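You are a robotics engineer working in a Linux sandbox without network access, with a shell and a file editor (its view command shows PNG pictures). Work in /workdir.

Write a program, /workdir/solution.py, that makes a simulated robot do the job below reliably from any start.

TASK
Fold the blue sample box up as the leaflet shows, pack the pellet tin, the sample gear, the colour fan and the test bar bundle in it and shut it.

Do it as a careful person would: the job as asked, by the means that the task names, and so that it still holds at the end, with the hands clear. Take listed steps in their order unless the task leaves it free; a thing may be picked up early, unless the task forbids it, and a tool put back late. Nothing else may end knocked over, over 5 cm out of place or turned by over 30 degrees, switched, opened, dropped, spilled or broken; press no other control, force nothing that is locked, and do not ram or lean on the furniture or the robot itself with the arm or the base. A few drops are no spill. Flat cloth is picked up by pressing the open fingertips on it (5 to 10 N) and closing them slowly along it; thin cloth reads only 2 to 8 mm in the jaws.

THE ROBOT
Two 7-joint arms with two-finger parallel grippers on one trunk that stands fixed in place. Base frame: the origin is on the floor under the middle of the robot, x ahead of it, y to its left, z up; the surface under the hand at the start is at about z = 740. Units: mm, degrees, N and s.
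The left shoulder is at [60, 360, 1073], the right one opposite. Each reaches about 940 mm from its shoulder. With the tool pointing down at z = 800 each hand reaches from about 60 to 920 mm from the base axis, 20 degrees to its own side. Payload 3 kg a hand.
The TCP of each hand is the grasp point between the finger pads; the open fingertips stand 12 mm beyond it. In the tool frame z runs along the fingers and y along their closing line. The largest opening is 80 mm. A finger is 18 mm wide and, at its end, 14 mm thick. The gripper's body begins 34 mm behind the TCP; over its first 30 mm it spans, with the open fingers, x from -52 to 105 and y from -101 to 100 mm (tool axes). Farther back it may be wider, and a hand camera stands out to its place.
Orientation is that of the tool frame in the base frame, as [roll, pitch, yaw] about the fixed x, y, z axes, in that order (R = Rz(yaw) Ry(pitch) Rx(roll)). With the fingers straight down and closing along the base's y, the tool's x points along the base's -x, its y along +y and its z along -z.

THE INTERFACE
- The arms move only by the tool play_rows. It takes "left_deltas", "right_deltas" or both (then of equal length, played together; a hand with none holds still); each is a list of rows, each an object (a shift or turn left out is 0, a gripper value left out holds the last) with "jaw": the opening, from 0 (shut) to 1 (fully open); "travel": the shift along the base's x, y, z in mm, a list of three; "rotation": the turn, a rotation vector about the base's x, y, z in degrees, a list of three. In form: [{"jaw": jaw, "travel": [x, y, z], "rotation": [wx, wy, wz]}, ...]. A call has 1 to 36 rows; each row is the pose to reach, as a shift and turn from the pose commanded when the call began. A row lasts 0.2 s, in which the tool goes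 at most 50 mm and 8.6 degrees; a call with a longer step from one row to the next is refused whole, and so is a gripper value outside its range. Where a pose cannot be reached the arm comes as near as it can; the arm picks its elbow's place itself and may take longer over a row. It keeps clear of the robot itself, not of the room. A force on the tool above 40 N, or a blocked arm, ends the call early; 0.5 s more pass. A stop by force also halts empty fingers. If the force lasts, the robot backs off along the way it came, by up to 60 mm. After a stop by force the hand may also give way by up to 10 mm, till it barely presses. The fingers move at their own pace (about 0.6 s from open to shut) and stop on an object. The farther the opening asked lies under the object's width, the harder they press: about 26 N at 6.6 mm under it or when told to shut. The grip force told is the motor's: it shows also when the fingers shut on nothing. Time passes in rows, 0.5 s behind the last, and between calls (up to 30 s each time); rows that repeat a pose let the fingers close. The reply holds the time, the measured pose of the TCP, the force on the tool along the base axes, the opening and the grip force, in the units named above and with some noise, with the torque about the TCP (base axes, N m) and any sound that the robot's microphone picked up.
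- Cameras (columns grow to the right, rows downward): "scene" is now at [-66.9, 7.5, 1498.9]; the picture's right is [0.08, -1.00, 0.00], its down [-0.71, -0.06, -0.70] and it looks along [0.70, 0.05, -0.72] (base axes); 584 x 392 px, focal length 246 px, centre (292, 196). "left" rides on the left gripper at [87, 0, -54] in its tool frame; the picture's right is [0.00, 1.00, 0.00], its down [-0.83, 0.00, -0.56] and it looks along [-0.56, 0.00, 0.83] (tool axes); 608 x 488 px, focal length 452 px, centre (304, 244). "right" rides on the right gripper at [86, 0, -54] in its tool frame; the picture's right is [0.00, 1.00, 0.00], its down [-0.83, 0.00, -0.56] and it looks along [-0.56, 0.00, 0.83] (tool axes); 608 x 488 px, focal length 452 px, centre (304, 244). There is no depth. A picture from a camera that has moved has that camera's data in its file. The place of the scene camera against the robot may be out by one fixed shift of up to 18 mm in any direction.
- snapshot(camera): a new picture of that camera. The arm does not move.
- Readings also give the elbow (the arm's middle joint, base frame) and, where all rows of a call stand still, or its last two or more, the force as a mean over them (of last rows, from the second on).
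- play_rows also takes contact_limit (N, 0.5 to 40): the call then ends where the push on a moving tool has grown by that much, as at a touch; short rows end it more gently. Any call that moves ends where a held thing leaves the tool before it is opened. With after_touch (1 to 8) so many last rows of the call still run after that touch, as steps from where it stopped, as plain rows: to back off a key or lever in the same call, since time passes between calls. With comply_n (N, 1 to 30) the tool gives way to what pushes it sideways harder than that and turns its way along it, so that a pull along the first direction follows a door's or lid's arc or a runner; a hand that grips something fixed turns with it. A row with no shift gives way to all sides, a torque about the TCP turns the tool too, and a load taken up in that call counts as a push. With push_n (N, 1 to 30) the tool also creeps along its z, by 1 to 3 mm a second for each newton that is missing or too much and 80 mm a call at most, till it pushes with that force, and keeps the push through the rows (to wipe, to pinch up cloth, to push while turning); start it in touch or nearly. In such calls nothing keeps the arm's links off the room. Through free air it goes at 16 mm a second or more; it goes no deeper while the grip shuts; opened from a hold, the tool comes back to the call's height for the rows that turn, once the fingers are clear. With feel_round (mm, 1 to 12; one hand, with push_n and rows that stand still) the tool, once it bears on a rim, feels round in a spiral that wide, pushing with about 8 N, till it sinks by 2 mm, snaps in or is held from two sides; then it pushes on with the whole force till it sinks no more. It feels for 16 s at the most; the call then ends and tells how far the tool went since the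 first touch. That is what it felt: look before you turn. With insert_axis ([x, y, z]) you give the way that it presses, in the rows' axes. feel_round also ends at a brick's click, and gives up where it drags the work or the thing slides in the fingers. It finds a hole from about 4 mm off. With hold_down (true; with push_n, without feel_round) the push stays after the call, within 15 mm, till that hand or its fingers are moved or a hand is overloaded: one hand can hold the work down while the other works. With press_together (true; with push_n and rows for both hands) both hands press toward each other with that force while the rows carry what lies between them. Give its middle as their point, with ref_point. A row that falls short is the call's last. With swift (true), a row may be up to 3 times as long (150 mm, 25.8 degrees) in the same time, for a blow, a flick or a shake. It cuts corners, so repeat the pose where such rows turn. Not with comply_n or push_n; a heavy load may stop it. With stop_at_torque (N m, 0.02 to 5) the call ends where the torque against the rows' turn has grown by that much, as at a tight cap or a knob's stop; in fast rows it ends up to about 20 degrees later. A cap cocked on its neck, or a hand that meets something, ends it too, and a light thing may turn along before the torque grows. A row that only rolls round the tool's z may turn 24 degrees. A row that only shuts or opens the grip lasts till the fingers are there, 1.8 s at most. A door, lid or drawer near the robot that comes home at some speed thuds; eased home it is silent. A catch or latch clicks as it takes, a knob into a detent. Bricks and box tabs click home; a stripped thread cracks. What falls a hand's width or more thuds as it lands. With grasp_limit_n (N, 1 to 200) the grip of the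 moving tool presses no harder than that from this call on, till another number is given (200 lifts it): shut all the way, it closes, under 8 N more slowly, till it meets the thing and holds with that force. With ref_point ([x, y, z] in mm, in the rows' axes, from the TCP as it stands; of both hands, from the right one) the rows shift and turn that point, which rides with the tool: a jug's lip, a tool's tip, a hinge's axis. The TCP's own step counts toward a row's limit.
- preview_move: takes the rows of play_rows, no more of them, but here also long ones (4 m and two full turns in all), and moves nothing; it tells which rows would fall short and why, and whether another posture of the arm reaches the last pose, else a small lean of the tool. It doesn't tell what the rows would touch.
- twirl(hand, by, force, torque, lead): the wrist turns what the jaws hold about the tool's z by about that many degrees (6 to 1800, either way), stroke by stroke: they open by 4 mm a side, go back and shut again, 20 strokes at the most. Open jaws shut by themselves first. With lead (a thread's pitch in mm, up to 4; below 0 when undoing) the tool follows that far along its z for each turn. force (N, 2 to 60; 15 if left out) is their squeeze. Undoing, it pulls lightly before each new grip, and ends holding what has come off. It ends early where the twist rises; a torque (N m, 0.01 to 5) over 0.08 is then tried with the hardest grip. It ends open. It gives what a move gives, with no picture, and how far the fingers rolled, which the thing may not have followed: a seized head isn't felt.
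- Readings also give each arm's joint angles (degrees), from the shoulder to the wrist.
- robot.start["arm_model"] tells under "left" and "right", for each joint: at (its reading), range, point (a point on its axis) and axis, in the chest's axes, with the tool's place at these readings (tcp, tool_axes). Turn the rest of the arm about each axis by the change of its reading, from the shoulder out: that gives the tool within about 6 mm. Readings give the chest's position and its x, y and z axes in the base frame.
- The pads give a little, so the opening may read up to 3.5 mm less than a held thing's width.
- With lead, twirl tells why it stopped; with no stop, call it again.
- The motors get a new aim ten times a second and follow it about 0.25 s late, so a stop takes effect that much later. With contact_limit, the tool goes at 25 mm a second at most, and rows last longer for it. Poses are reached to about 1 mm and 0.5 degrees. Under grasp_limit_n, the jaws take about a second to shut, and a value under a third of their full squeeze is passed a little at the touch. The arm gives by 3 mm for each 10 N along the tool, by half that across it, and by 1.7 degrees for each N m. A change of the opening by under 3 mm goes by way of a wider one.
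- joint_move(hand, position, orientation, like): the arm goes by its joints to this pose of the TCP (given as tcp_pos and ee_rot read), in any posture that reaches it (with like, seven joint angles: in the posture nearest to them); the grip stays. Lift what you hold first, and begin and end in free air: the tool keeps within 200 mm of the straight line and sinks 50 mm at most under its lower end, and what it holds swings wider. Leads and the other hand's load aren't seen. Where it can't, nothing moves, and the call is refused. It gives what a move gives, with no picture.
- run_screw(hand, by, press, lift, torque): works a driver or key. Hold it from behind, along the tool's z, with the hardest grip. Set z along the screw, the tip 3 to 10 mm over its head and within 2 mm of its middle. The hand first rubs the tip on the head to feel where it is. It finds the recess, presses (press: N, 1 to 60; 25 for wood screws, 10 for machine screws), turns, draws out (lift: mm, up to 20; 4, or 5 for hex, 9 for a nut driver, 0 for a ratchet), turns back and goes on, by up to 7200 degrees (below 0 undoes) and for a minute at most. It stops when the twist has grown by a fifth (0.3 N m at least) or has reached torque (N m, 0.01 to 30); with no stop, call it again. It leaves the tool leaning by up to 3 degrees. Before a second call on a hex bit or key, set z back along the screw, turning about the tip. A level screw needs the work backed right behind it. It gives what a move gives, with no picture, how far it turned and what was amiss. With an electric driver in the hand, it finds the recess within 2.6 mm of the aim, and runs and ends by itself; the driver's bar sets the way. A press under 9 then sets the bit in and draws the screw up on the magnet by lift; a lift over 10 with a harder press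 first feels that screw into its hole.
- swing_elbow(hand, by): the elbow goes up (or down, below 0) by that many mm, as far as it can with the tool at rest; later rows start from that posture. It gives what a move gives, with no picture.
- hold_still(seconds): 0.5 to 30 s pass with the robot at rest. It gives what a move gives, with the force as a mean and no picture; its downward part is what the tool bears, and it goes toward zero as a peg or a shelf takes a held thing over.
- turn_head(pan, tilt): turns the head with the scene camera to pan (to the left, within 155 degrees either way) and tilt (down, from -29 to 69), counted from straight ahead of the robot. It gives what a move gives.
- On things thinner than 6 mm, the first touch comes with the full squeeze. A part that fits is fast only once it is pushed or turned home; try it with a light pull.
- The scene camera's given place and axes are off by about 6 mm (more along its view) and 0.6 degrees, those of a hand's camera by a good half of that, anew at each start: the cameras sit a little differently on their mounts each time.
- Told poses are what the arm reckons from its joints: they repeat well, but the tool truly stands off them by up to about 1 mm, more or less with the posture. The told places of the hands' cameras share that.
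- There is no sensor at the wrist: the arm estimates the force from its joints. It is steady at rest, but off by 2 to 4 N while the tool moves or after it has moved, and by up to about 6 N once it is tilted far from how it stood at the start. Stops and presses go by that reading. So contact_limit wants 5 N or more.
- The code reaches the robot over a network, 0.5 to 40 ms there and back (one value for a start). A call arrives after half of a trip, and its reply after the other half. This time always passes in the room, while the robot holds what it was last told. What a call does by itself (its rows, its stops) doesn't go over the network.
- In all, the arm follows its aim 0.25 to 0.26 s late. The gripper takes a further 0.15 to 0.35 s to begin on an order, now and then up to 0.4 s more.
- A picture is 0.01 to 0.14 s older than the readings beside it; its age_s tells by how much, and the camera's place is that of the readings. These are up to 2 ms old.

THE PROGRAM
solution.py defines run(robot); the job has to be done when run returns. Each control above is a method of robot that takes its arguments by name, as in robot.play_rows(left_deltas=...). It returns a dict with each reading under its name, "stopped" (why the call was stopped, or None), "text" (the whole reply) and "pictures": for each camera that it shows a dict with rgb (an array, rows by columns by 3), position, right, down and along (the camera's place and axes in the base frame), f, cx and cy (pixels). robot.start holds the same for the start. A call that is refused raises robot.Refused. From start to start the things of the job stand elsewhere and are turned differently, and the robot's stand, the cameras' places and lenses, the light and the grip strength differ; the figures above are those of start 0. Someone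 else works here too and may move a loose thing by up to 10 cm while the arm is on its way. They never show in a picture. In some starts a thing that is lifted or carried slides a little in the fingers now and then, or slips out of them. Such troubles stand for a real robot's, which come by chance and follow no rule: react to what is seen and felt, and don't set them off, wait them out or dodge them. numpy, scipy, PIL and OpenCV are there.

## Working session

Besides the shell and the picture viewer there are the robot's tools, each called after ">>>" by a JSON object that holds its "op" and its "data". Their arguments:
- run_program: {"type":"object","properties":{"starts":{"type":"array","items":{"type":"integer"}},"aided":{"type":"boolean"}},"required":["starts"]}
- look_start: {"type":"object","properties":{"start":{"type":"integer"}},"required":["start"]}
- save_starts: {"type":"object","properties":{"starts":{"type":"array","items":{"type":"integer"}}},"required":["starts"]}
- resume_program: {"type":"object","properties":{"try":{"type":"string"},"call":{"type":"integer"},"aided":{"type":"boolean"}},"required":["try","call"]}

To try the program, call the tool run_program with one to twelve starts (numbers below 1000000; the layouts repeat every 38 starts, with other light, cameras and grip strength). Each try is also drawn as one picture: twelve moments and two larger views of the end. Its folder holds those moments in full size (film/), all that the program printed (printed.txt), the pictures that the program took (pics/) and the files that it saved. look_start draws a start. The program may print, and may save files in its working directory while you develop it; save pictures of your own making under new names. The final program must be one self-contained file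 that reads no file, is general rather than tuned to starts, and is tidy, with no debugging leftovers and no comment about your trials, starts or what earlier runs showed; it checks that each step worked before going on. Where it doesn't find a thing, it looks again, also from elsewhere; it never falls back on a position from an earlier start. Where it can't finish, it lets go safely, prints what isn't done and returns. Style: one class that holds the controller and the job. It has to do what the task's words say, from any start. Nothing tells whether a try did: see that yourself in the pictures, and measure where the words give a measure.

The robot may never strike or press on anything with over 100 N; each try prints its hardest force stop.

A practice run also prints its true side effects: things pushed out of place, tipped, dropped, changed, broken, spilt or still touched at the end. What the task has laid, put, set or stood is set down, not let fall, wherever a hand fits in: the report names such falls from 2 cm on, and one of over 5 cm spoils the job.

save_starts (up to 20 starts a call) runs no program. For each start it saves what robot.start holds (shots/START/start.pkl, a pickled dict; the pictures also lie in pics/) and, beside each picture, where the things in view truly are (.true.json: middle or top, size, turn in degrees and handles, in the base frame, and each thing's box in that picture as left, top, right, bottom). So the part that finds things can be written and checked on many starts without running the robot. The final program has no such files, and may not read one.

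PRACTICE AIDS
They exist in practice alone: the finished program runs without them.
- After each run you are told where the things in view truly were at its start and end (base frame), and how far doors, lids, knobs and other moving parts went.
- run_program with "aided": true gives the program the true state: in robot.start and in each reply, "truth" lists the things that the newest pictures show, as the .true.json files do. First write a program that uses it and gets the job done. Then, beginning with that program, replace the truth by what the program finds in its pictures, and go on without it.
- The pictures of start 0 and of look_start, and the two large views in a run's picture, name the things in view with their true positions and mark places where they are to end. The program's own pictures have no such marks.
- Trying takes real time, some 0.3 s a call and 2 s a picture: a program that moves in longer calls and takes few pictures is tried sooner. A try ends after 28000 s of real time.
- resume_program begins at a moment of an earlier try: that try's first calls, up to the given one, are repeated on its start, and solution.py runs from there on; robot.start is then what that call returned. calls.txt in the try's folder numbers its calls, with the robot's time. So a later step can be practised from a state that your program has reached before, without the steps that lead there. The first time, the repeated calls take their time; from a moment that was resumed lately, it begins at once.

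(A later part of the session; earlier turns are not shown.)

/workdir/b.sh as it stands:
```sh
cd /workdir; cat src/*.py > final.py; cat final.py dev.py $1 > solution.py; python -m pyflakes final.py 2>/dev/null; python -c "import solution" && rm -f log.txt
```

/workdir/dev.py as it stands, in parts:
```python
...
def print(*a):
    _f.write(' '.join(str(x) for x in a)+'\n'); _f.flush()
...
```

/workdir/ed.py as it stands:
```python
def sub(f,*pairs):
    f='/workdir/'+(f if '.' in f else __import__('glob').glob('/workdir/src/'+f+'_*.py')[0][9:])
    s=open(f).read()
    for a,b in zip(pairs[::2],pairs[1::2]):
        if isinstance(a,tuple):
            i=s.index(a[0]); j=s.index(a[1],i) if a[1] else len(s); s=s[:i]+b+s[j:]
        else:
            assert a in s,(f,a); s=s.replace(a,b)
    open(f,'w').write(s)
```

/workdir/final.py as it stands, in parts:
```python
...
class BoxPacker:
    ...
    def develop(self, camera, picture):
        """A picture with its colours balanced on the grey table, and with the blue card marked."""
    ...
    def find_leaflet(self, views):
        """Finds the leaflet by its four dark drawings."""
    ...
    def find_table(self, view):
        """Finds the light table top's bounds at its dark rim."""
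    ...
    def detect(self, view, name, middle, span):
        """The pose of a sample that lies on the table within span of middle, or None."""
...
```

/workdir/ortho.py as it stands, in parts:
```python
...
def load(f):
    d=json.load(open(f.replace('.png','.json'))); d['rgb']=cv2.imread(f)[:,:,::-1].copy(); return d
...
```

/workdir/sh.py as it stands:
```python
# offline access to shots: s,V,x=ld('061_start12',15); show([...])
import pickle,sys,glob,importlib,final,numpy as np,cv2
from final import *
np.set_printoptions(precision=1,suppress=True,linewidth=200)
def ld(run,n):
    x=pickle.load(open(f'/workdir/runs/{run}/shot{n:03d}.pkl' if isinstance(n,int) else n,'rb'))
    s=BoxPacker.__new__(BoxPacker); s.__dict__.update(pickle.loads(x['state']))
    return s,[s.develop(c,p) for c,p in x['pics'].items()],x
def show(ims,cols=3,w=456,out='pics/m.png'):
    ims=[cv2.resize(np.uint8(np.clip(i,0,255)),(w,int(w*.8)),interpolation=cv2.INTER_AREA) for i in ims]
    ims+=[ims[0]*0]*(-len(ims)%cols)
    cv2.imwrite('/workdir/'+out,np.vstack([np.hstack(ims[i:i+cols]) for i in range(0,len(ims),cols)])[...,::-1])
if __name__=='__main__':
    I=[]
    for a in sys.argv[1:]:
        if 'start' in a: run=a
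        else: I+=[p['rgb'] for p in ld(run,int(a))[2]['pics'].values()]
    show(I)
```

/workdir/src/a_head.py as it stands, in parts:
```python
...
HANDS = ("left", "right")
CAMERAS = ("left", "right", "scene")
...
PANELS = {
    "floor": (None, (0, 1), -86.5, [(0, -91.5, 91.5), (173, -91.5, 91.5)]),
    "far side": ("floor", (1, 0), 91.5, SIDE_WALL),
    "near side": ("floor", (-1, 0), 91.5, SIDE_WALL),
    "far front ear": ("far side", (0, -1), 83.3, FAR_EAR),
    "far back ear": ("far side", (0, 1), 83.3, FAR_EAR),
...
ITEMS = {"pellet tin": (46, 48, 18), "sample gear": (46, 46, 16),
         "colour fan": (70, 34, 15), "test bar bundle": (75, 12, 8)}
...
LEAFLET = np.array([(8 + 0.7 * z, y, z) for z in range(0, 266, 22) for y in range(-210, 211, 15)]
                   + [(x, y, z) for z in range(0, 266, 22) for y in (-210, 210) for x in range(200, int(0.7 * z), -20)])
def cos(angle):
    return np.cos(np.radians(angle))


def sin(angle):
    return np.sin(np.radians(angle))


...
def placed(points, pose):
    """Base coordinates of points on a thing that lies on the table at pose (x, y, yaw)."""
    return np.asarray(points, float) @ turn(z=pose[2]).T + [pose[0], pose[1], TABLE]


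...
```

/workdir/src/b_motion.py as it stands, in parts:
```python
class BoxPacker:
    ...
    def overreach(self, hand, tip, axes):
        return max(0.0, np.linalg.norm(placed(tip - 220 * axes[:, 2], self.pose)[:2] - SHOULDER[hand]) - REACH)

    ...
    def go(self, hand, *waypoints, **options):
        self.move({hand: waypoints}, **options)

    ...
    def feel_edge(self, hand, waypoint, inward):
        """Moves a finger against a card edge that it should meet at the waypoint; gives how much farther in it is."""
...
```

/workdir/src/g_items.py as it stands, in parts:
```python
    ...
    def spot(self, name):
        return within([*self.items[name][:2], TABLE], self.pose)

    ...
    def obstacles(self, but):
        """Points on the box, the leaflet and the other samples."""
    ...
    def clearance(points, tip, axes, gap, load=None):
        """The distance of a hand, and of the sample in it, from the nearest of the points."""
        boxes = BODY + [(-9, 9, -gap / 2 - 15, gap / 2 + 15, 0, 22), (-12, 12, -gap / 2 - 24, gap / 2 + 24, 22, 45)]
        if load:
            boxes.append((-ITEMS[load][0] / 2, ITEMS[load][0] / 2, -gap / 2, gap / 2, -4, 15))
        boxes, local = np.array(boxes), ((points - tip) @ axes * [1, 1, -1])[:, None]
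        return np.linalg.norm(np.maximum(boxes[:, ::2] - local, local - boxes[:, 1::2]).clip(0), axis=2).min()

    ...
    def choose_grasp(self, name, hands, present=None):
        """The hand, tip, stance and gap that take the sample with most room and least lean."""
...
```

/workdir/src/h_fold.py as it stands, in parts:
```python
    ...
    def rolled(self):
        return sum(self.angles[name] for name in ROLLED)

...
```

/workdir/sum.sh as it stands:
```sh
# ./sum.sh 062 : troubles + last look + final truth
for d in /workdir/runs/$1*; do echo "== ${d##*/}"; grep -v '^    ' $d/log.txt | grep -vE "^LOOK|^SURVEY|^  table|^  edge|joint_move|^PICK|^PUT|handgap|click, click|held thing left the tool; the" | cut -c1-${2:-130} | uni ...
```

```bash
cd /workdir && python - <<'E'
from ed import sub
sub('h','''    @staticmethod
    def outer(v,''','''    def outer(self, v,''','v - 86.5, z])','self.crease + v, z])',
('        edge = self.feel_edge("right"','        self.go("right", *starmap(outer, [(5, 98'),
'''        if self.rolled() < 10:
            self.crease += self.feel_edge("right", outer(-108.5, table + 0.3), np.array([0, 1, 0]))
        self.go("right", outer(-104.5, table), speed=12)
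        self.go("right", *[outer((bent / 25 - 104.5) * cos(bent), (104.5 - bent / 25) * sin(bent) + table, 0.6 * bent)
                           for bent in (4, 8, 15, 22, 30, 40, 50)], speed=50)
        self.go("right", *starmap(outer, [(-51, 86, 33), (-35, 88, 38), (-18, 86, 43), (4, 81, 46), (18, 78, 36)]),
                speed=40, dwell=5)
''')
sub('b','''        self.angles = dict.fromkeys(PANELS, 0.0)
''','''        self.angles = dict.fromkeys(PANELS, 0.0)
        self.crease = -86.5
''')
E
./b.sh; grep -n "86.5, z\|crease + v" src/h_fold.py; f=runs/063_start7/log.txt; awk '/^LOOK 214/,/^LOOK 244/' $f | cut -c1-130 | sed -n '5,14p';  awk '/^LOOK 244/,/^LOOK 274/' $f | cut -c1-130 | sed -n '5,15p'
cat > t9.py <<'E'
from sh import *
import json,time
s,V,x=ld('063_start4',331); s.crease=-86.5
for r in range(20):
    st=pickle.load(open(f'shots/{r}/start.pkl','rb'));T={t['name']:t for f in glob.glob(f'shots/{r}/pics/*.true.json') for t in json.load(open(f))['things']}
    A=dict(s.angles); s.mounts={c:np.zeros(6) for c in CAMERAS}
    s.pose=np.r_[T['blue sample box']['centre'][:2],T['blue sample box']['yaw']]; v=s.develop('scene',st['pictures']['scene']); s.find_table(v); s.find_leaflet([v])
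    foot = placed(LEAFLET, s.leaflet)[:, 0].min(); s.pose=np.array([max(min(555, foot - 250), s.table[0, 0] + 115), 10, 3])
    s.items={n:np.r_[T[n]['centre'][:2],T[n]['yaw']] for n in ITEMS}; o=[]; t=time.time()
    for n in ITEMS:
        h,tip,a,g=s.choose_grasp(n,HANDS); lean=np.degrees(np.arccos(min(1,-a[2,2]))); room=s.clearance(s.obstacles(n),tip,a,g); off=np.linalg.norm((tip-s.spot(n))[:2])
        sk=(np.degrees(np.arctan2(a[1,0],a[0,0]))+3-s.items[n][2]+90)%180-90 if ITEMS[n][0]>60 else 0
        if lean>1 or room<19 or off>1 or abs(sk)>3: o.append(f'{n[-4:]}:{h[0]} lean{lean:.0f} room{room:.0f} off{off:.0f} sk{sk:.0f} over{s.overreach(h,tip,a):.0f}')
    if o: print(r,*o,round(time.time()-t,1))
E
python t9.py
```

```text
101:        return np.array([50, self.crease + v, z]) - axes[:, 1] * (14 + gap / 2), axes, gap
128:            return np.array([50, self.crease + v, z]) + axes[:, 1] * gap / 2, axes, gap
    218 429s r[49.0,-216.8,-0.1]F[-4,-2,11]g0 box -0.7,2.3,0.2
  table -0.1
    219 430s r[49.8,-216.2,0.4]F[0,-1,3]g0 box -0.7,2.3,0.2
    220 432s r[49.4,-206.7,0.4]F[-0,-1,3]g0 box -0.7,2.3,0.2
    221 433s r[49.8,-206.1,0.7]F[-1,-5,3]g0 box -0.5,2.4,0.3
  edge 2.9 box -0.5,2.4,0.3
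    222 433s r[50.1,-205.6,0.9]F[1,-9,3]g0 box -0.4,2.5,0.3
    223 436s r[49.8,-162.2,72.0]F[0,-2,-1]g0 box -0.3,3.1,0.4 FW=5 WT=4
    224 440s r[49.4,-77.2,69.8]F[-1,-2,0]g0 box -0.3,3.1,0.4
    225 442s r[49.6,-189.6,76.5]F[1,1,1]g0 box -0.3,3.1,0.4
    248 492s r[50.2,-216.5,-0.1]F[-2,-1,8]g0 box -0.3,2.8,0.2
  table -0.1
    249 493s r[49.9,-216.3,1.0]F[1,0,0]g0 box -0.3,2.8,0.2
    250 494s r[50.1,-206.4,1.0]F[1,-1,-0]g0 box -0.3,2.9,0.2
    251 496s r[50.4,-204.7,1.3]F[1,-3,-0]g0 box -0.3,2.9,0.3
    252 496s r[50.5,-203.7,1.4]F[1,-6,0]g0 box -0.2,2.9,0.3
  edge 5.3 box -0.2,2.9,0.3
    253 497s r[51.1,-203.0,1.1]F[1,-8,1]g0 box -0.1,3.1,0.5
    254 500s r[50.2,-158.9,72.4]F[2,-3,-1]g0 box -0.1,3.1,0.5 FW=40 WT=15 IW=7
    255 504s r[51.1,-76.5,69.5]F[3,-6,-3]g0 box 0.5,3.9,0.8 NS=86 NFE=100 FFE=102 FW=91 WT=23 IW=11
    256 506s r[50.0,-186.7,77.1]F[-1,0,1]g0 box 0.6,3.9,0.7 NFE=92 FFE=91 FW=46 WT=9 IW=1
1  fan:l lean24 room16 off24 sk-0 over0 1.5
2  fan:l lean0 room0 off0 sk0 over0 ndle:l lean0 room0 off0 sk0 over0 1.4
3 ndle:l lean24 room50 off0 sk-2 over0 1.5
4  fan:l lean0 room0 off0 sk0 over0 ndle:l lean24 room11 off24 sk-0 over0 1.6
5 ndle:l lean8 room20 off0 sk-0 over11 1.5
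6 ndle:l lean0 room0 off0 sk0 over0 1.4
7  fan:l lean0 room0 off0 sk0 over0 1.7
8 gear:r lean16 room16 off0 sk0 over0  fan:l lean0 room7 off24 sk0 over0 ndle:l lean0 room30 off24 sk0 over0 1.6
9  fan:l lean0 room0 off0 sk0 over0 1.5
12 gear:r lean16 room47 off0 sk0 over0 1.5
13 ndle:l lean0 room24 off0 sk20 over0 1.4
14 ndle:l lean0 room34 off0 sk-18 over0 1.4
16 gear:l lean8 room20 off0 sk0 over0 1.3
17  fan:l lean0 room32 off24 sk-18 over0 1.6
19  fan:l lean0 room22 off0 sk-18 over0 ndle:l lean0 room14 off24 sk18 over0 1.4
```

```bash
cd /workdir && python - <<'E'
from ed import sub
sub('e','''        if not 0.8 < np.ptp(spots @ [cos(yaw), sin(yaw)]) / length < 1.3:
''','''        self.fill = hull["m00"] / length / width
        if not 0.8 < np.ptp(spots @ [cos(yaw), sin(yaw)]) / length < 1.3:
''')
E
./b.sh; cat > t10.py <<'E'
from sh import *
import collections,multiprocessing as mp
def one(f):
    s,V,x=ld('',f); out=[]
    if s.leaflet is None or x['by'] not in('pick','carry'): return out
    for v in V:
        for n in ITEMS:
            if n not in x['truth'] or n not in s.items or n=='sample gear': continue
            t=x['truth'][n]; c=np.array(t['centre'])
            if np.linalg.norm((s.aim[v['camera']][0]-c)[:2])>45: continue
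            r=s.detect(v,n,c,150)
            if r is not None: out.append((n,round(s.fill,2),round(np.hypot(*(r[:2]-c[:2])),1),round((r[2]-t['yaw']+90)%180-90)))
    return out
F=[f for a in sys.argv[1:] for f in sorted(glob.glob(f'/workdir/runs/{a}*/shot*.pkl'))]
R=sum(mp.Pool(4).map(one,F),[])
for n in ITEMS:
    l=sorted(r[1:] for r in R if r[0]==n)
    if l: print(n,len(l),*[f'{a}/{b}/{c}' for a,b,c in l[:10]+l[len(l)//2:][:1]+l[-3:]],'worst',*[f'{a}/{b}/{c}' for a,b,c in sorted(l,key=lambda r:-r[1])[:5]])
E
python t10.py 062 063
```

```text
pellet tin 76 0.58/3.3/87 0.59/1.2/-87 0.59/3.7/89 0.6/1.3/-88 0.6/2.1/90 0.61/0.5/-89 0.61/1.0/88 0.61/1.4/89 0.62/1.2/-88 0.62/1.9/87 0.64/2.3/-86 0.66/2.9/86 0.66/3.4/87 0.67/4.0/85 worst 0.67/4.0/85 0.59/3.7/89 0.66/3.4/87 0.58/3.3/87 0.65/3.3/88
colour fan 138 0.48/13.0/-22 0.82/4.9/11 0.82/5.0/10 0.84/4.3/-10 0.87/4.3/-9 0.88/4.3/-7 0.89/4.0/-5 0.9/3.1/-6 0.91/3.8/-3 0.95/4.1/0 1.03/1.9/0 1.07/3.1/0 1.07/3.3/1 1.08/0.6/-1 worst 0.48/13.0/-22 0.82/5.0/10 0.82/4.9/11 1.05/4.8/-1 1.05/4.6/0
test bar bundle 47 1.66/2.8/-1 1.67/2.2/0 1.68/1.3/0 1.68/1.8/0 1.69/2.2/0 1.72/1.4/0 1.72/1.5/0 1.72/3.2/0 1.73/3.4/0 1.74/0.7/0 1.8/2.1/0 2.0/7.1/0 2.03/4.3/0 2.1/3.9/1 worst 2.0/7.1/0 1.92/5.6/0 1.86/5.5/0 1.97/5.2/0 1.91/5.0/0
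```

```bash
cd /workdir && python - <<'E'
from ed import sub
sub('e',('        hull = cv2.moments(',''),'''        hull = cv2.convexHull(np.ascontiguousarray(spots))
        (x, y), (long, wide), yaw = cv2.minAreaRect(hull)
        self.fill = cv2.contourArea(hull) / long / wide
        if not 0.8 < max(long, wide) / length < 1.3 or cv2.contourArea(hull) < 0.68 * long * wide:
            return None
        return np.array([peak[0] + x, peak[1] + y, yaw + 90 * (wide > long)])

''')
E
./b.sh; python t10.py 062 063; python t8.py 062 063 | cut -c1-230 | head -16
```

```text
pellet tin 76 0.81/1.6/89 0.82/0.2/89 0.82/0.4/88 0.82/1.1/88 0.82/1.3/89 0.82/1.3/90 0.82/1.5/-89 0.82/1.5/85 0.82/1.7/88 0.82/1.7/90 0.83/1.8/88 0.84/3.0/-88 0.84/3.5/88 0.85/1.3/89 worst 0.82/3.9/90 0.83/3.9/90 0.84/3.5/88 0.83/3.2/-90 0.83/3.2/-89
colour fan 137 0.77/0.9/0 0.78/0.6/0 0.82/2.0/-1 0.83/2.2/-1 0.85/1.3/1 0.85/1.6/0 0.85/2.5/0 0.92/4.3/-2 0.93/1.3/1 0.95/1.6/-1 0.98/1.1/0 0.99/3.5/-1 0.99/3.5/0 0.99/4.4/-1 worst 0.98/5.2/0 0.98/4.9/1 0.98/4.8/0 0.96/4.5/-1 0.99/4.4/-1
test bar bundle 47 0.94/1.7/1 0.94/4.9/-1 0.95/1.9/0 0.95/2.0/0 0.95/2.7/0 0.95/3.1/0 0.95/3.6/-1 0.95/4.0/0 0.95/4.7/0 0.96/1.6/0 0.96/5.6/-1 0.98/0.8/0 0.98/3.0/0 0.98/4.1/0 worst 0.96/6.8/0 0.96/5.6/-1 0.97/5.3/0 0.94/4.9/-1 0.96/4.9/0
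colour fan carry hit 35 max4.0 miss 0 FALSE 0
colour fan look hit 48 max3.6 miss 1 FALSE ('062_start0/shot354.pkll', 16) ('062_start0/shot373.pkll', 16) ('062_start0/shot395.pkll', 14) 34
colour fan pick hit 111 max5.2 miss 4 063_start7/shot015.pkll 063_start7/shot035.pkll FALSE 0
colour fan scene hit 151 max9.7 miss 18 FALSE ('062_start5/shot044.pkls', 11) ('062_start5/shot055.pkls', 11) ('062_start5/shot075.pkls', 11) 26
colour fan seek hit 14 max2.9 miss 0 FALSE 0
pellet tin carry hit 41 max9.9 miss 0 FALSE ('062_start0/shot348.pkll', 10) ('062_start0/shot391.pklr', 10) ('062_start0/shot410.pklr', 10) 4
pellet tin look hit 123 max5.1 miss 0 FALSE 0
pellet tin pick hit 79 max10.0 miss 0 FALSE ('062_start3/shot328.pklr', 11) 1
pellet tin scene hit 239 max4.5 miss 0 FALSE 0
pellet tin seek hit 18 max4.1 miss 2 FALSE 0
sample gear carry hit 15 max4.0 miss 0 FALSE 0
sample gear look hit 116 max3.2 miss 0 FALSE 0
sample gear pick hit 67 max5.4 miss 0 FALSE 0
sample gear scene hit 120 max3.2 miss 119 FALSE 0
sample gear seek hit 26 max3.0 miss 0 FALSE 0
test bar bundle carry hit 11 max4.7 miss 0 FALSE 0
```

```bash
cd /workdir && python - <<'E'
from ed import sub
sub('e','''        self.fill = cv2.contourArea(hull) / long / wide
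''','')
sub('a','(34, -28)','(31, -28)','(34, 24)','(31, 24)')
sub('g','"_gripper_width"] + 14','"_gripper_width"] + 11')
E
./b.sh
```

```text
(no output)
```

>>> {"op": "run_program", "data": {"starts": [3,4,7,8,18,17,1,10], "aided": true}}

```text
start 3: the program ran to its end; ended at 765 s after 365 calls; force stops 0; side effects: none; picture: runs/064_start3/film.png
truly, at the start (base frame, mm): blue sample box middle [680.0, -79.0, 741.0], turned 5.0 degrees; pellet tin middle [551.0, -295.0, 749.0], turned -156.0 degrees; blue sample box inside top [680.0, -77.0, 743.0], turned 5.0 degrees; sample gear middle [585.0, -383.0, 748.0], turned -81.0 degrees; colour fan middle [760.0, 390.0, 748.0], turned -156.0 degrees; test bar bundle middle [882.0, 208.0, 748.0], turned -41.0 degrees; blue sample box left lid wing middle [554.0, 133.0, 741.0], turned to 0.0 degrees (shut 90.0, open 0.0); blue sample box lid middle [661.0, 139.0, 741.0], turned to 0.0 degrees (shut 90.0, open 0.0); blue sample box inner wall middle [694.0, -248.0, 741.0], turned to -0.0 degrees (shut 90.0, open 0.0); blue sample box wall top middle [692.0, -220.0, 741.0], turned to -0.0 degrees (shut 90.0, open 0.0); blue sample box left back ear middle [553.0, 22.0, 741.0], turned to 0.0 degrees (shut 90.0, open 0.0); blue sample box left front ear middle [573.0, -201.0, 741.0], turned to -0.0 degrees (shut 90.0, open 0.0); blue sample box front wall middle [689.0, -191.0, 741.0], turned to -0.0 degrees (shut 90.0, open 0.0); blue sample box lid flap middle [652.0, 242.0, 741.0], turned to 0.0 degrees (shut 90.0, open 0.0); blue sample box back wall middle [670.0, 33.0, 741.0], turned to -0.0 degrees (shut 90.0, open 0.0); blue sample box right lid wing middle [767.0, 152.0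, 741.0], turned to 0.0 degrees (shut 90.0, open 0.0)
truly, at the end (base frame, mm): blue sample box middle [595.0, 14.0, 741.0], turned 5.0 degrees
truly, parts that move: blue sample box left lid wing turns from 90 (shut) to 0 (open) degrees: 0 at the start, -0.6 to 162.7 on the way, 96.8 at the end; blue sample box lid turns from 90 (shut) to 0 (open) degrees: 0 at the start, -1.9 to 94.6 on the way, 94.6 at the end; blue sample box inner wall turns from 90 (shut) to 0 (open) degrees: -0 at the start, -0 to 102.7 on the way, 93.1 at the end; blue sample box wall top turns from 90 (shut) to 0 (open) degrees: -0 at the start, -0.1 to 97.9 on the way, 86.1 at the end; blue sample box left back ear turns from 90 (shut) to 0 (open) degrees: 0 at the start, -57.6 to 157.9 on the way, 89.8 at the end; blue sample box left front ear turns from 90 (shut) to 0 (open) degrees: -0 at the start, -52.6 to 156.7 on the way, 89.6 at the end; blue sample box front wall turns from 90 (shut) to 0 (open) degrees: -0 at the start, -0 to 90.5 on the way, 89.5 at the end; blue sample box lid flap turns from 90 (shut) to 0 (open) degrees: 0 at the start, -0.1 to 103.4 on the way, 85.1 at the end

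start 4: the program ran to its end; ended at 870 s after 414 calls; force stops 0; side effects: none; picture: runs/064_start4/film.png
truly, at the start (base frame, mm): blue sample box middle [537.0, -134.0, 741.0], turned 4.0 degrees; pellet tin middle [824.0, -393.0, 749.0], turned 66.0 degrees; blue sample box inside top [537.0, -133.0, 743.0], turned 4.0 degrees; sample gear middle [562.0, -463.0, 748.0], turned 61.0 degrees; colour fan middle [523.0, 295.0, 748.0], turned -147.0 degrees; test bar bundle middle [815.0, 240.0, 748.0], turned -10.0 degrees; blue sample box lid middle [522.0, 84.0, 741.0], turned to 0.0 degrees (shut 90.0, open 0.0); blue sample box left lid wing middle [415.0, 80.0, 741.0], turned to 0.0 degrees (shut 90.0, open 0.0); blue sample box left front ear middle [428.0, -255.0, 741.0], turned to -0.0 degrees (shut 90.0, open 0.0); blue sample box back wall middle [529.0, -22.0, 741.0], turned to -0.0 degrees (shut 90.0, open 0.0); blue sample box lid flap middle [515.0, 186.0, 741.0], turned to 0.0 degrees (shut 90.0, open 0.0); blue sample box inner wall middle [549.0, -304.0, 741.0], turned to -0.0 degrees (shut 90.0, open 0.0); blue sample box wall top middle [547.0, -275.0, 741.0], turned to -0.0 degrees (shut 90.0, open 0.0); blue sample box left back ear middle [413.0, -31.0, 741.0], turned to 0.0 degrees (shut 90.0, open 0.0); blue sample box front wall middle [545.0, -246.0, 741.0], turned to -0.0 degrees (shut 90.0, open 0.0); blue sample box right lid wing middle [628.0, 95.0, 741.0], turned to 0.0 degrees (shut 90.0, open 0.0)
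truly, at the end (base frame, mm): blue sample box middle [518.0, 9.0, 741.0], turned 4.0 degrees; blue sample box inside top [518.0, 10.0, 743.0], turned 4.0 degrees
truly, parts that move: blue sample box lid turns from 90 (shut) to 0 (open) degrees: 0 at the start, -0.4 to 94.5 on the way, 94.5 at the end; blue sample box left lid wing turns from 90 (shut) to 0 (open) degrees: 0 at the start, -0.1 to 160.9 on the way, 95.8 at the end; blue sample box left front ear turns from 90 (shut) to 0 (open) degrees: -0 at the start, -52.8 to 156.7 on the way, 89.6 at the end; blue sample box back wall turns from 90 (shut) to 0 (open) degrees: -0 at the start, -1.1 to 90.6 on the way, 87.9 at the end; blue sample box lid flap turns from 90 (shut) to 0 (open) degrees: 0 at the start, -0.1 to 103.3 on the way, 85.2 at the end; blue sample box inner wall turns from 90 (shut) to 0 (open) degrees: -0 at the start, -0 to 110.2 on the way, 95.4 at the end; blue sample box wall top turns from 90 (shut) to 0 (open) degrees: -0 at the start, -0.1 to 97.8 on the way, 83.9 at the end; blue sample box left back ear turns from 90 (shut) to 0 (open) degrees: 0 at the start, -57.4 to 158.1 on the way, 91.8 at the end

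start 7: the program ran to its end; ended at 789 s after 364 calls; force stops 0; side effects: none; picture: runs/064_start7/film.png
truly, at the start (base frame, mm): blue sample box middle [620.0, -88.0, 741.0], turned 1.0 degrees; pellet tin middle [486.0, -382.0, 749.0], turned -44.0 degrees; blue sample box inside top [620.0, -86.0, 743.0], turned 1.0 degrees; sample gear middle [640.0, -356.0, 748.0], turned -96.0 degrees; colour fan middle [443.0, 110.0, 748.0], turned 88.0 degrees; test bar bundle middle [722.0, 321.0, 748.0], turned 169.0 degrees; blue sample box inner wall middle [623.0, -257.0, 741.0], turned to -0.0 degrees (shut 90.0, open 0.0); blue sample box wall top middle [623.0, -229.0, 741.0], turned to -0.0 degrees (shut 90.0, open 0.0); blue sample box front wall middle [622.0, -200.0, 741.0], turned to -0.0 degrees (shut 90.0, open 0.0); blue sample box left front ear middle [505.0, -202.0, 741.0], turned to -0.0 degrees (shut 90.0, open 0.0); blue sample box left lid wing middle [510.0, 133.0, 741.0], turned to 0.0 degrees (shut 90.0, open 0.0); blue sample box left back ear middle [501.0, 22.0, 741.0], turned to 0.0 degrees (shut 90.0, open 0.0); blue sample box lid middle [617.0, 131.0, 741.0], turned to 0.0 degrees (shut 90.0, open 0.0); blue sample box back wall middle [618.0, 24.0, 741.0], turned to -0.0 degrees (shut 90.0, open 0.0); blue sample box right front ear middle [739.0, -198.0, 741.0], turned to -0.0 degrees (shut 90.0, open 0.0); blue sample box lid flap middle [615.0, 234.0, 741.0], turned to 0.0 degrees (shut 90.0, open 0.0)
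truly, at the end (base frame, mm): blue sample box inside top [529.0, 9.0, 743.0], turned 1.0 degrees
truly, parts that move: blue sample box inner wall turns from 90 (shut) to 0 (open) degrees: -0 at the start, -0 to 106.9 on the way, 99 at the end; blue sample box wall top turns from 90 (shut) to 0 (open) degrees: -0 at the start, -0.1 to 97.8 on the way, 80.1 at the end; blue sample box front wall turns from 90 (shut) to 0 (open) degrees: -0 at the start, -0 to 90.5 on the way, 89.5 at the end; blue sample box left front ear turns from 90 (shut) to 0 (open) degrees: -0 at the start, -52.9 to 156.3 on the way, 89.6 at the end; blue sample box left lid wing turns from 90 (shut) to 0 (open) degrees: 0 at the start, -0.1 to 163.1 on the way, 97 at the end; blue sample box left back ear turns from 90 (shut) to 0 (open) degrees: 0 at the start, -58 to 159.8 on the way, 91.2 at the end; blue sample box lid turns from 90 (shut) to 0 (open) degrees: 0 at the start, -0.4 to 94.5 on the way, 94.5 at the end; blue sample box back wall turns from 90 (shut) to 0 (open) degrees: -0 at the start, -1.6 to 90.6 on the way, 87.8 at the end

start 8: the program ran to its end; ended at 828 s after 395 calls; force stops 0; side effects: none; picture: runs/064_start8/film.png
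truly, at the start (base frame, mm): blue sample box middle [711.0, -86.0, 741.0], turned 26.0 degrees; pellet tin middle [655.0, -440.0, 749.0], turned -33.0 degrees; blue sample box inside top [710.0, -84.0, 743.0], turned 26.0 degrees; sample gear middle [520.0, -112.0, 748.0], turned 172.0 degrees; colour fan middle [563.0, 301.0, 748.0], turned 101.0 degrees; test bar bundle middle [705.0, 340.0, 748.0], turned -67.0 degrees; blue sample box left front ear middle [655.0, -238.0, 741.0], turned to -0.0 degrees (shut 90.0, open 0.0); blue sample box left side middle [605.0, -137.0, 741.0], turned to 0.0 degrees (shut 90.0, open 0.0); blue sample box lid flap middle [570.0, 203.0, 741.0], turned to 0.0 degrees (shut 90.0, open 0.0); blue sample box wall top middle [772.0, -213.0, 741.0], turned to -0.0 degrees (shut 90.0, open 0.0); blue sample box front wall middle [760.0, -187.0, 741.0], turned to -0.0 degrees (shut 90.0, open 0.0); blue sample box inner wall middle [785.0, -239.0, 741.0], turned to 0.0 degrees (shut 90.0, open 0.0); blue sample box lid middle [615.0, 111.0, 741.0], turned to 0.0 degrees (shut 90.0, open 0.0); blue sample box left lid wing middle [517.0, 68.0, 741.0], turned to 0.0 degrees (shut 90.0, open 0.0); blue sample box right lid wing middle [710.0, 161.0, 741.0], turned to 0.0 degrees (shut 90.0, open 0.0); blue sample box left back ear middle [557.0, -37.0, 741.0], turned to 0.0 degrees (shut 90.0, open 0.0)
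truly, at the end (base frame, mm): blue sample box middle [597.0, 2.0, 741.0], turned 4.0 degrees
truly, parts that move: blue sample box left front ear turns from 90 (shut) to 0 (open) degrees: -0 at the start, -52.5 to 155.4 on the way, 89.6 at the end; blue sample box left side turns from 90 (shut) to 0 (open) degrees: 0 at the start, -0.5 to 154.5 on the way, 89.6 at the end; blue sample box lid flap turns from 90 (shut) to 0 (open) degrees: 0 at the start, -0.1 to 102.7 on the way, 85.2 at the end; blue sample box wall top turns from 90 (shut) to 0 (open) degrees: -0 at the start, -0.1 to 97.1 on the way, 84.6 at the end; blue sample box front wall turns from 90 (shut) to 0 (open) degrees: -0 at the start, -0 to 90.5 on the way, 89.5 at the end; blue sample box inner wall turns from 90 (shut) to 0 (open) degrees: 0 at the start, 0 to 107 on the way, 94.6 at the end; blue sample box lid turns from 90 (shut) to 0 (open) degrees: 0 at the start, -0.3 to 94.6 on the way, 94.6 at the end; blue sample box left lid wing turns from 90 (shut) to 0 (open) degrees: 0 at the start, -1.5 to 162.4 on the way, 96.6 at the end

start 18: the program ran to its end; ended at 808 s after 389 calls; force stops 0; side effects: none; picture: runs/064_start18/film.png
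truly, at the start (base frame, mm): blue sample box middle [701.0, 100.0, 741.0], turned 13.0 degrees; pellet tin middle [540.0, -201.0, 749.0], turned 74.0 degrees; blue sample box inside top [701.0, 102.0, 743.0], turned 13.0 degrees; sample gear middle [705.0, -178.0, 748.0], turned -145.0 degrees; colour fan middle [824.0, 447.0, 748.0], turned -68.0 degrees; test bar bundle middle [634.0, 512.0, 748.0], turned 49.0 degrees; blue sample box left lid wing middle [549.0, 294.0, 741.0], turned to 0.0 degrees (shut 90.0, open 0.0); blue sample box left front ear middle [612.0, -35.0, 741.0], turned to -0.0 degrees (shut 90.0, open 0.0); blue sample box left back ear middle [563.0, 184.0, 741.0], turned to 0.0 degrees (shut 90.0, open 0.0); blue sample box inner wall middle [738.0, -65.0, 741.0], turned to -0.0 degrees (shut 90.0, open 0.0); blue sample box wall top middle [732.0, -38.0, 741.0], turned to -0.0 degrees (shut 90.0, open 0.0); blue sample box lid middle [654.0, 314.0, 741.0], turned to 0.0 degrees (shut 90.0, open 0.0); blue sample box lid flap middle [631.0, 414.0, 741.0], turned to 0.0 degrees (shut 90.0, open 0.0); blue sample box front wall middle [726.0, -10.0, 741.0], turned to -0.0 degrees (shut 90.0, open 0.0); blue sample box left side middle [587.0, 75.0, 741.0], turned to 0.0 degrees (shut 90.0, open 0.0); blue sample box back wall middle [677.0, 210.0, 741.0], turned to -0.0 degrees (shut 90.0, open 0.0)
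truly, at the end (base frame, mm): 
truly, parts that move: blue sample box left lid wing turns from 90 (shut) to 0 (open) degrees: 0 at the start, -0.8 to 162.7 on the way, 96.8 at the end; blue sample box left front ear turns from 90 (shut) to 0 (open) degrees: -0 at the start, -52.5 to 155.8 on the way, 89.6 at the end; blue sample box left back ear turns from 90 (shut) to 0 (open) degrees: 0 at the start, -57.3 to 160.4 on the way, 92.2 at the end; blue sample box inner wall turns from 90 (shut) to 0 (open) degrees: -0 at the start, -0 to 104.9 on the way, 93.4 at the end; blue sample box wall top turns from 90 (shut) to 0 (open) degrees: -0 at the start, -0.1 to 98 on the way, 85.8 at the end; blue sample box lid turns from 90 (shut) to 0 (open) degrees: 0 at the start, -0.4 to 94 on the way, 94 at the end; blue sample box lid flap turns from 90 (shut) to 0 (open) degrees: 0 at the start, 0 to 103.1 on the way, 85.7 at the end; blue sample box front wall turns from 90 (shut) to 0 (open) degrees: -0 at the start, -0 to 90.5 on the way, 89.5 at the end

start 17: the program ran to its end; ended at 806 s after 382 calls; force stops 1, the hardest at 40 N; side effects: none; picture: runs/064_start17/film.png
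truly, at the start (base frame, mm): blue sample box middle [689.0, 29.0, 741.0], turned -13.0 degrees; pellet tin middle [516.0, -339.0, 749.0], turned -31.0 degrees; blue sample box inside top [689.0, 31.0, 743.0], turned -13.0 degrees; sample gear middle [594.0, -274.0, 748.0], turned 9.0 degrees; colour fan middle [512.0, 365.0, 748.0], turned -27.0 degrees; test bar bundle middle [658.0, 430.0, 748.0], turned -164.0 degrees; blue sample box left back ear middle [601.0, 165.0, 741.0], turned to 0.0 degrees (shut 90.0, open 0.0); blue sample box left lid wing middle [636.0, 270.0, 741.0], turned to 0.0 degrees (shut 90.0, open 0.0); blue sample box inner wall middle [650.0, -136.0, 741.0], turned to -0.0 degrees (shut 90.0, open 0.0); blue sample box left side middle [575.0, 56.0, 741.0], turned to 0.0 degrees (shut 90.0, open 0.0); blue sample box wall top middle [656.0, -108.0, 741.0], turned to -0.0 degrees (shut 90.0, open 0.0); blue sample box front wall middle [663.0, -80.0, 741.0], turned to -0.0 degrees (shut 90.0, open 0.0); blue sample box left front ear middle [549.0, -54.0, 741.0], turned to -0.0 degrees (shut 90.0, open 0.0); blue sample box back wall middle [715.0, 138.0, 741.0], turned to -0.0 degrees (shut 90.0, open 0.0); blue sample box lid middle [739.0, 242.0, 741.0], turned to 0.0 degrees (shut 90.0, open 0.0); blue sample box right front ear middle [777.0, -108.0, 741.0], turned to -0.0 degrees (shut 90.0, open 0.0)
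truly, at the end (base frame, mm): blue sample box middle [554.0, 16.0, 741.0], turned 3.0 degrees; blue sample box inside top [554.0, 18.0, 743.0], turned 3.0 degrees
truly, parts that move: blue sample box left back ear turns from 90 (shut) to 0 (open) degrees: 0 at the start, -57.8 to 158.2 on the way, 89.7 at the end; blue sample box left lid wing turns from 90 (shut) to 0 (open) degrees: 0 at the start, -0.1 to 161.4 on the way, 95.6 at the end; blue sample box inner wall turns from 90 (shut) to 0 (open) degrees: -0 at the start, -0 to 107.8 on the way, 93.4 at the end; blue sample box left side turns from 90 (shut) to 0 (open) degrees: 0 at the start, 0 to 154.4 on the way, 89.7 at the end; blue sample box wall top turns from 90 (shut) to 0 (open) degrees: -0 at the start, -0.1 to 97.8 on the way, 85.7 at the end; blue sample box front wall turns from 90 (shut) to 0 (open) degrees: -0 at the start, -0.1 to 90.5 on the way, 89.5 at the end; blue sample box left front ear turns from 90 (shut) to 0 (open) degrees: -0 at the start, -53 to 158.3 on the way, 89.6 at the end; blue sample box back wall turns from 90 (shut) to 0 (open) degrees: -0 at the start, -1.6 to 90.6 on the way, 87.7 at the end

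start 1: the program ran to its end; ended at 941 s after 441 calls; force stops 1, the hardest at 45 N; side effects: none; picture: runs/064_start1/film.png
truly, at the start (base frame, mm): blue sample box middle [583.0, -43.0, 741.0], turned -9.0 degrees; pellet tin middle [528.0, -331.0, 749.0], turned 38.0 degrees; blue sample box inside top [584.0, -42.0, 743.0], turned -9.0 degrees; sample gear middle [747.0, -253.0, 748.0], turned -10.0 degrees; colour fan middle [467.0, 320.0, 748.0], turned 173.0 degrees; test bar bundle middle [750.0, 389.0, 748.0], turned 115.0 degrees; blue sample box inner wall middle [555.0, -211.0, 741.0], turned to -0.0 degrees (shut 90.0, open 0.0); blue sample box left lid wing middle [515.0, 194.0, 741.0], turned to 0.0 degrees (shut 90.0, open 0.0); blue sample box wall top middle [560.0, -182.0, 741.0], turned to -0.0 degrees (shut 90.0, open 0.0); blue sample box lid middle [619.0, 173.0, 741.0], turned to 0.0 degrees (shut 90.0, open 0.0); blue sample box lid flap middle [636.0, 274.0, 741.0], turned to 0.0 degrees (shut 90.0, open 0.0); blue sample box front wall middle [565.0, -154.0, 741.0], turned to -0.0 degrees (shut 90.0, open 0.0); blue sample box right front ear middle [680.0, -173.0, 741.0], turned to -0.0 degrees (shut 90.0, open 0.0); blue sample box left back ear middle [486.0, 86.0, 741.0], turned to 0.0 degrees (shut 90.0, open 0.0); blue sample box back wall middle [602.0, 68.0, 741.0], turned to -0.0 degrees (shut 90.0, open 0.0); blue sample box left front ear middle [449.0, -135.0, 741.0], turned to -0.0 degrees (shut 90.0, open 0.0)
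truly, at the end (base frame, mm): blue sample box inside top [558.0, 22.0, 743.0], turned 5.0 degrees
truly, parts that move: blue sample box inner wall turns from 90 (shut) to 0 (open) degrees: -0 at the start, -1.6 to 109 on the way, 66.8 at the end; blue sample box left lid wing turns from 90 (shut) to 0 (open) degrees: 0 at the start, 0 to 161.5 on the way, 96.1 at the end; blue sample box wall top turns from 90 (shut) to 0 (open) degrees: -0 at the start, -0.1 to 157.2 on the way, 93.8 at the end; blue sample box lid turns from 90 (shut) to 0 (open) degrees: 0 at the start, -0.6 to 95 on the way, 95 at the end; blue sample box lid flap turns from 90 (shut) to 0 (open) degrees: 0 at the start, -0.1 to 107.6 on the way, 107 at the end; blue sample box front wall turns from 90 (shut) to 0 (open) degrees: -0 at the start, -0 to 103.6 on the way, 88.8 at the end; blue sample box right front ear turns from 90 (shut) to 0 (open) degrees: -0 at the start, -55.4 to 167.2 on the way, 89.6 at the end; blue sample box left back ear turns from 90 (shut) to 0 (open) degrees: 0 at the start, -57.4 to 160 on the way, 89.5 at the end

start 10: the program ran to its end; ended at 781 s after 361 calls; force stops 0; side effects: none; picture: runs/064_start10/film.png
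truly, at the start (base frame, mm): blue sample box middle [583.0, 98.0, 741.0], turned -14.0 degrees; pellet tin middle [485.0, -325.0, 749.0], turned 6.0 degrees; blue sample box inside top [583.0, 100.0, 743.0], turned -14.0 degrees; sample gear middle [624.0, -180.0, 748.0], turned -3.0 degrees; colour fan middle [647.0, 529.0, 748.0], turned 80.0 degrees; test bar bundle middle [457.0, 423.0, 748.0], turned 100.0 degrees; blue sample box left lid wing middle [534.0, 340.0, 741.0], turned to 0.0 degrees (shut 90.0, open 0.0); blue sample box lid flap middle [662.0, 410.0, 741.0], turned to 0.0 degrees (shut 90.0, open 0.0); blue sample box lid middle [637.0, 311.0, 741.0], turned to 0.0 degrees (shut 90.0, open 0.0); blue sample box left back ear middle [497.0, 236.0, 741.0], turned to 0.0 degrees (shut 90.0, open 0.0); blue sample box back wall middle [610.0, 207.0, 741.0], turned to -0.0 degrees (shut 90.0, open 0.0); blue sample box right lid wing middle [741.0, 288.0, 741.0], turned to 0.0 degrees (shut 90.0, open 0.0); blue sample box inner wall middle [541.0, -66.0, 741.0], turned to -0.0 degrees (shut 90.0, open 0.0); blue sample box wall top middle [548.0, -38.0, 741.0], turned to -0.0 degrees (shut 90.0, open 0.0); blue sample box front wall middle [555.0, -10.0, 741.0], turned to -0.0 degrees (shut 90.0, open 0.0); blue sample box right back ear middle [724.0, 178.0, 741.0], turned to 0.0 degrees (shut 90.0, open 0.0)
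truly, at the end (base frame, mm): blue sample box middle [511.0, 15.0, 741.0], turned 3.0 degrees; blue sample box inside top [511.0, 17.0, 743.0], turned 3.0 degrees
truly, parts that move: blue sample box left lid wing turns from 90 (shut) to 0 (open) degrees: 0 at the start, 0 to 160.3 on the way, 95.2 at the end; blue sample box lid flap turns from 90 (shut) to 0 (open) degrees: 0 at the start, -0.1 to 103.2 on the way, 85.1 at the end; blue sample box lid turns from 90 (shut) to 0 (open) degrees: 0 at the start, -0.4 to 94.6 on the way, 94.6 at the end; blue sample box left back ear turns from 90 (shut) to 0 (open) degrees: 0 at the start, -58.3 to 158 on the way, 89.9 at the end; blue sample box back wall turns from 90 (shut) to 0 (open) degrees: -0 at the start, -1.6 to 90.6 on the way, 87.7 at the end; blue sample box right lid wing turns from 90 (shut) to 0 (open) degrees: 0 at the start, -0.1 to 162.4 on the way, 96.7 at the end; blue sample box inner wall turns from 90 (shut) to 0 (open) degrees: -0 at the start, -0.1 to 107.6 on the way, 94.2 at the end; blue sample box wall top turns from 90 (shut) to 0 (open) degrees: -0 at the start, -0 to 97.6 on the way, 85 at the end
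```

```bash
cd /workdir && ./sum.sh 064 170
```

```text
== 064_start1
  > 203 stopped in row 21 (right hand): the force on the tool passed its limit at 45 N (the readings are from after the stop); the commanded pose is now the measured one
Interrupted: stopped in row 21 (right hand): the force on the tool passed its limit at 45 N (the readings are from after the stop); the commanded pose is now the measured
The box is folded, packed and shut.
62:/93 72:/93 92:ns/88 111:fs/80 127:ff/73 144:fb/82 160:fw/73 175:fw/83 197:fw/73 208:fw/76 231:fw/94 253:fw/94 274:nw/91 293:fw/86 314:f5/88 331:bw/74 350:/76 371:/81 392:/75 413:/76 440:l5/97 
 NS=94/90 FS=95/91 NFE=90/90 FFE=90/90 NBE=90/90 FBE=92/90 FW=85/89 WT=82/94 IW=97/67 BW=87/88 LID=91/95 FL=86/107 NW=94/96 FWi=108/97
== 064_start10
The box is folded, packed and shut.
48:/93 60:/93 80:ns/86 100:fs/80 116:ff/71 132:fb/77 148:fw/87 171:fw/96 191:nw/93 211:fw/90 232:f5/88 249:bw/75 268:/71 288:/73 309:/74 332:/72 360:l5/95 
 NS=94/90 FS=94/90 NFE=88/90 FFE=90/90 NBE=91/90 FBE=95/90 FW=87/90 WT=82/85 IW=97/94 BW=88/88 LID=91/95 FL=86/85 NW=98/95 FWi=106/97
== 064_start17
  > 152 stopped in row 6 (right hand): the force on the tool passed its limit at 40 N (the readings are from after the stop); the commanded pose is now the measured one
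Interrupted: stopped in row 6 (right hand): the force on the tool passed its limit at 40 N (the readings are from after the stop); the commanded pose is now the measured 
The box is folded, packed and shut.
64:/93 76:/88 96:ns/85 115:fs/79 131:ff/70 148:fb/79 158:fw/81 174:fw/84 196:fw/87 216:nw/91 235:fw/88 256:f5/90 273:bw/76 292:/80 311:/77 332:/79 353:/79 381:l5/98 
 NS=94/90 FS=94/90 NFE=88/90 FFE=93/90 NBE=91/90 FBE=93/90 FW=87/90 WT=82/86 IW=97/93 BW=87/88 LID=91/95 FL=86/85 NW=100/96 FWi=103/96
== 064_start18
The box is folded, packed and shut.
60:/92 71:/88 91:ns/86 110:fs/80 130:/78 146:ff/71 163:fb/80 181:fw/89 200:fw/93 221:nw/91 241:fw/89 261:f5/87 277:bw/76 297:/86 318:/86 339:/90 361:/85 388:l5/98 
 NS=94/90 FS=94/90 NFE=91/90 FFE=90/90 NBE=91/92 FBE=92/92 FW=88/90 WT=82/86 IW=97/93 BW=88/88 LID=90/94 FL=86/86 NW=102/97 FWi=102/95
== 064_start3
The box is folded, packed and shut.
45:/93 56:/85 76:ns/82 95:fs/82 111:ff/74 127:fb/78 143:fw/82 162:fw/85 182:nw/90 201:fw/76 222:f5/86 238:bw/74 258:/70 278:/75 300:/74 337:/77 364:l5/70 
 NS=94/90 FS=94/91 NFE=89/90 FFE=90/90 NBE=91/90 FBE=91/90 FW=86/90 WT=82/86 IW=97/93 BW=88/88 LID=91/95 FL=86/85 NW=97/97 FWi=109/97
== 064_start4
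Interrupted: the test bar bundle wasn't where it had been seen
The box is folded, packed and shut.
31:/93 42:/91 62:ns/85 82:fs/79 98:ff/72 114:fb/76 130:fw/90 149:fw/87 169:nw/91 188:fw/89 208:f5/86 225:bw/82 245:/77 262:/76 284:/84 305:/77 335:/75 350:/84 386:/82 413:l5/86 
 NS=94/90 FS=94/90 NFE=94/90 FFE=98/90 NBE=92/92 FBE=92/92 FW=88/90 WT=82/84 IW=97/95 BW=88/88 LID=90/94 FL=86/85 NW=102/96 FWi=105/97
== 064_start7
The box is folded, packed and shut.
49:/93 60:/86 80:ns/86 100:fs/81 116:ff/73 133:fb/81 150:fw/87 173:fw/94 193:nw/91 213:fw/86 233:f5/88 251:bw/72 270:/80 291:/78 314:/77 335:/78 363:l5/94 
 NS=93/90 FS=94/90 NFE=89/90 FFE=90/90 NBE=90/91 FBE=90/91 FW=87/90 WT=82/80 IW=97/99 BW=88/88 LID=90/94 FL=86/85 NW=100/97 FWi=103/96
== 064_start8
The box is folded, packed and shut.
65:/93 77:/90 98:ns/87 118:fs/79 134:ff/73 151:fb/80 168:fw/83 188:fw/89 209:nw/90 229:fw/83 250:f5/87 266:bw/72 285:/74 304:/74 328:/73 345:/79 367:/76 394:l5/97 
 NS=93/90 FS=94/90 NFE=90/90 FFE=96/90 NBE=91/90 FBE=92/90 FW=87/90 WT=82/85 IW=97/95 BW=88/88 LID=90/95 FL=86/85 NW=100/97 FWi=102/96
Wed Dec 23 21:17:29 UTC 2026
```

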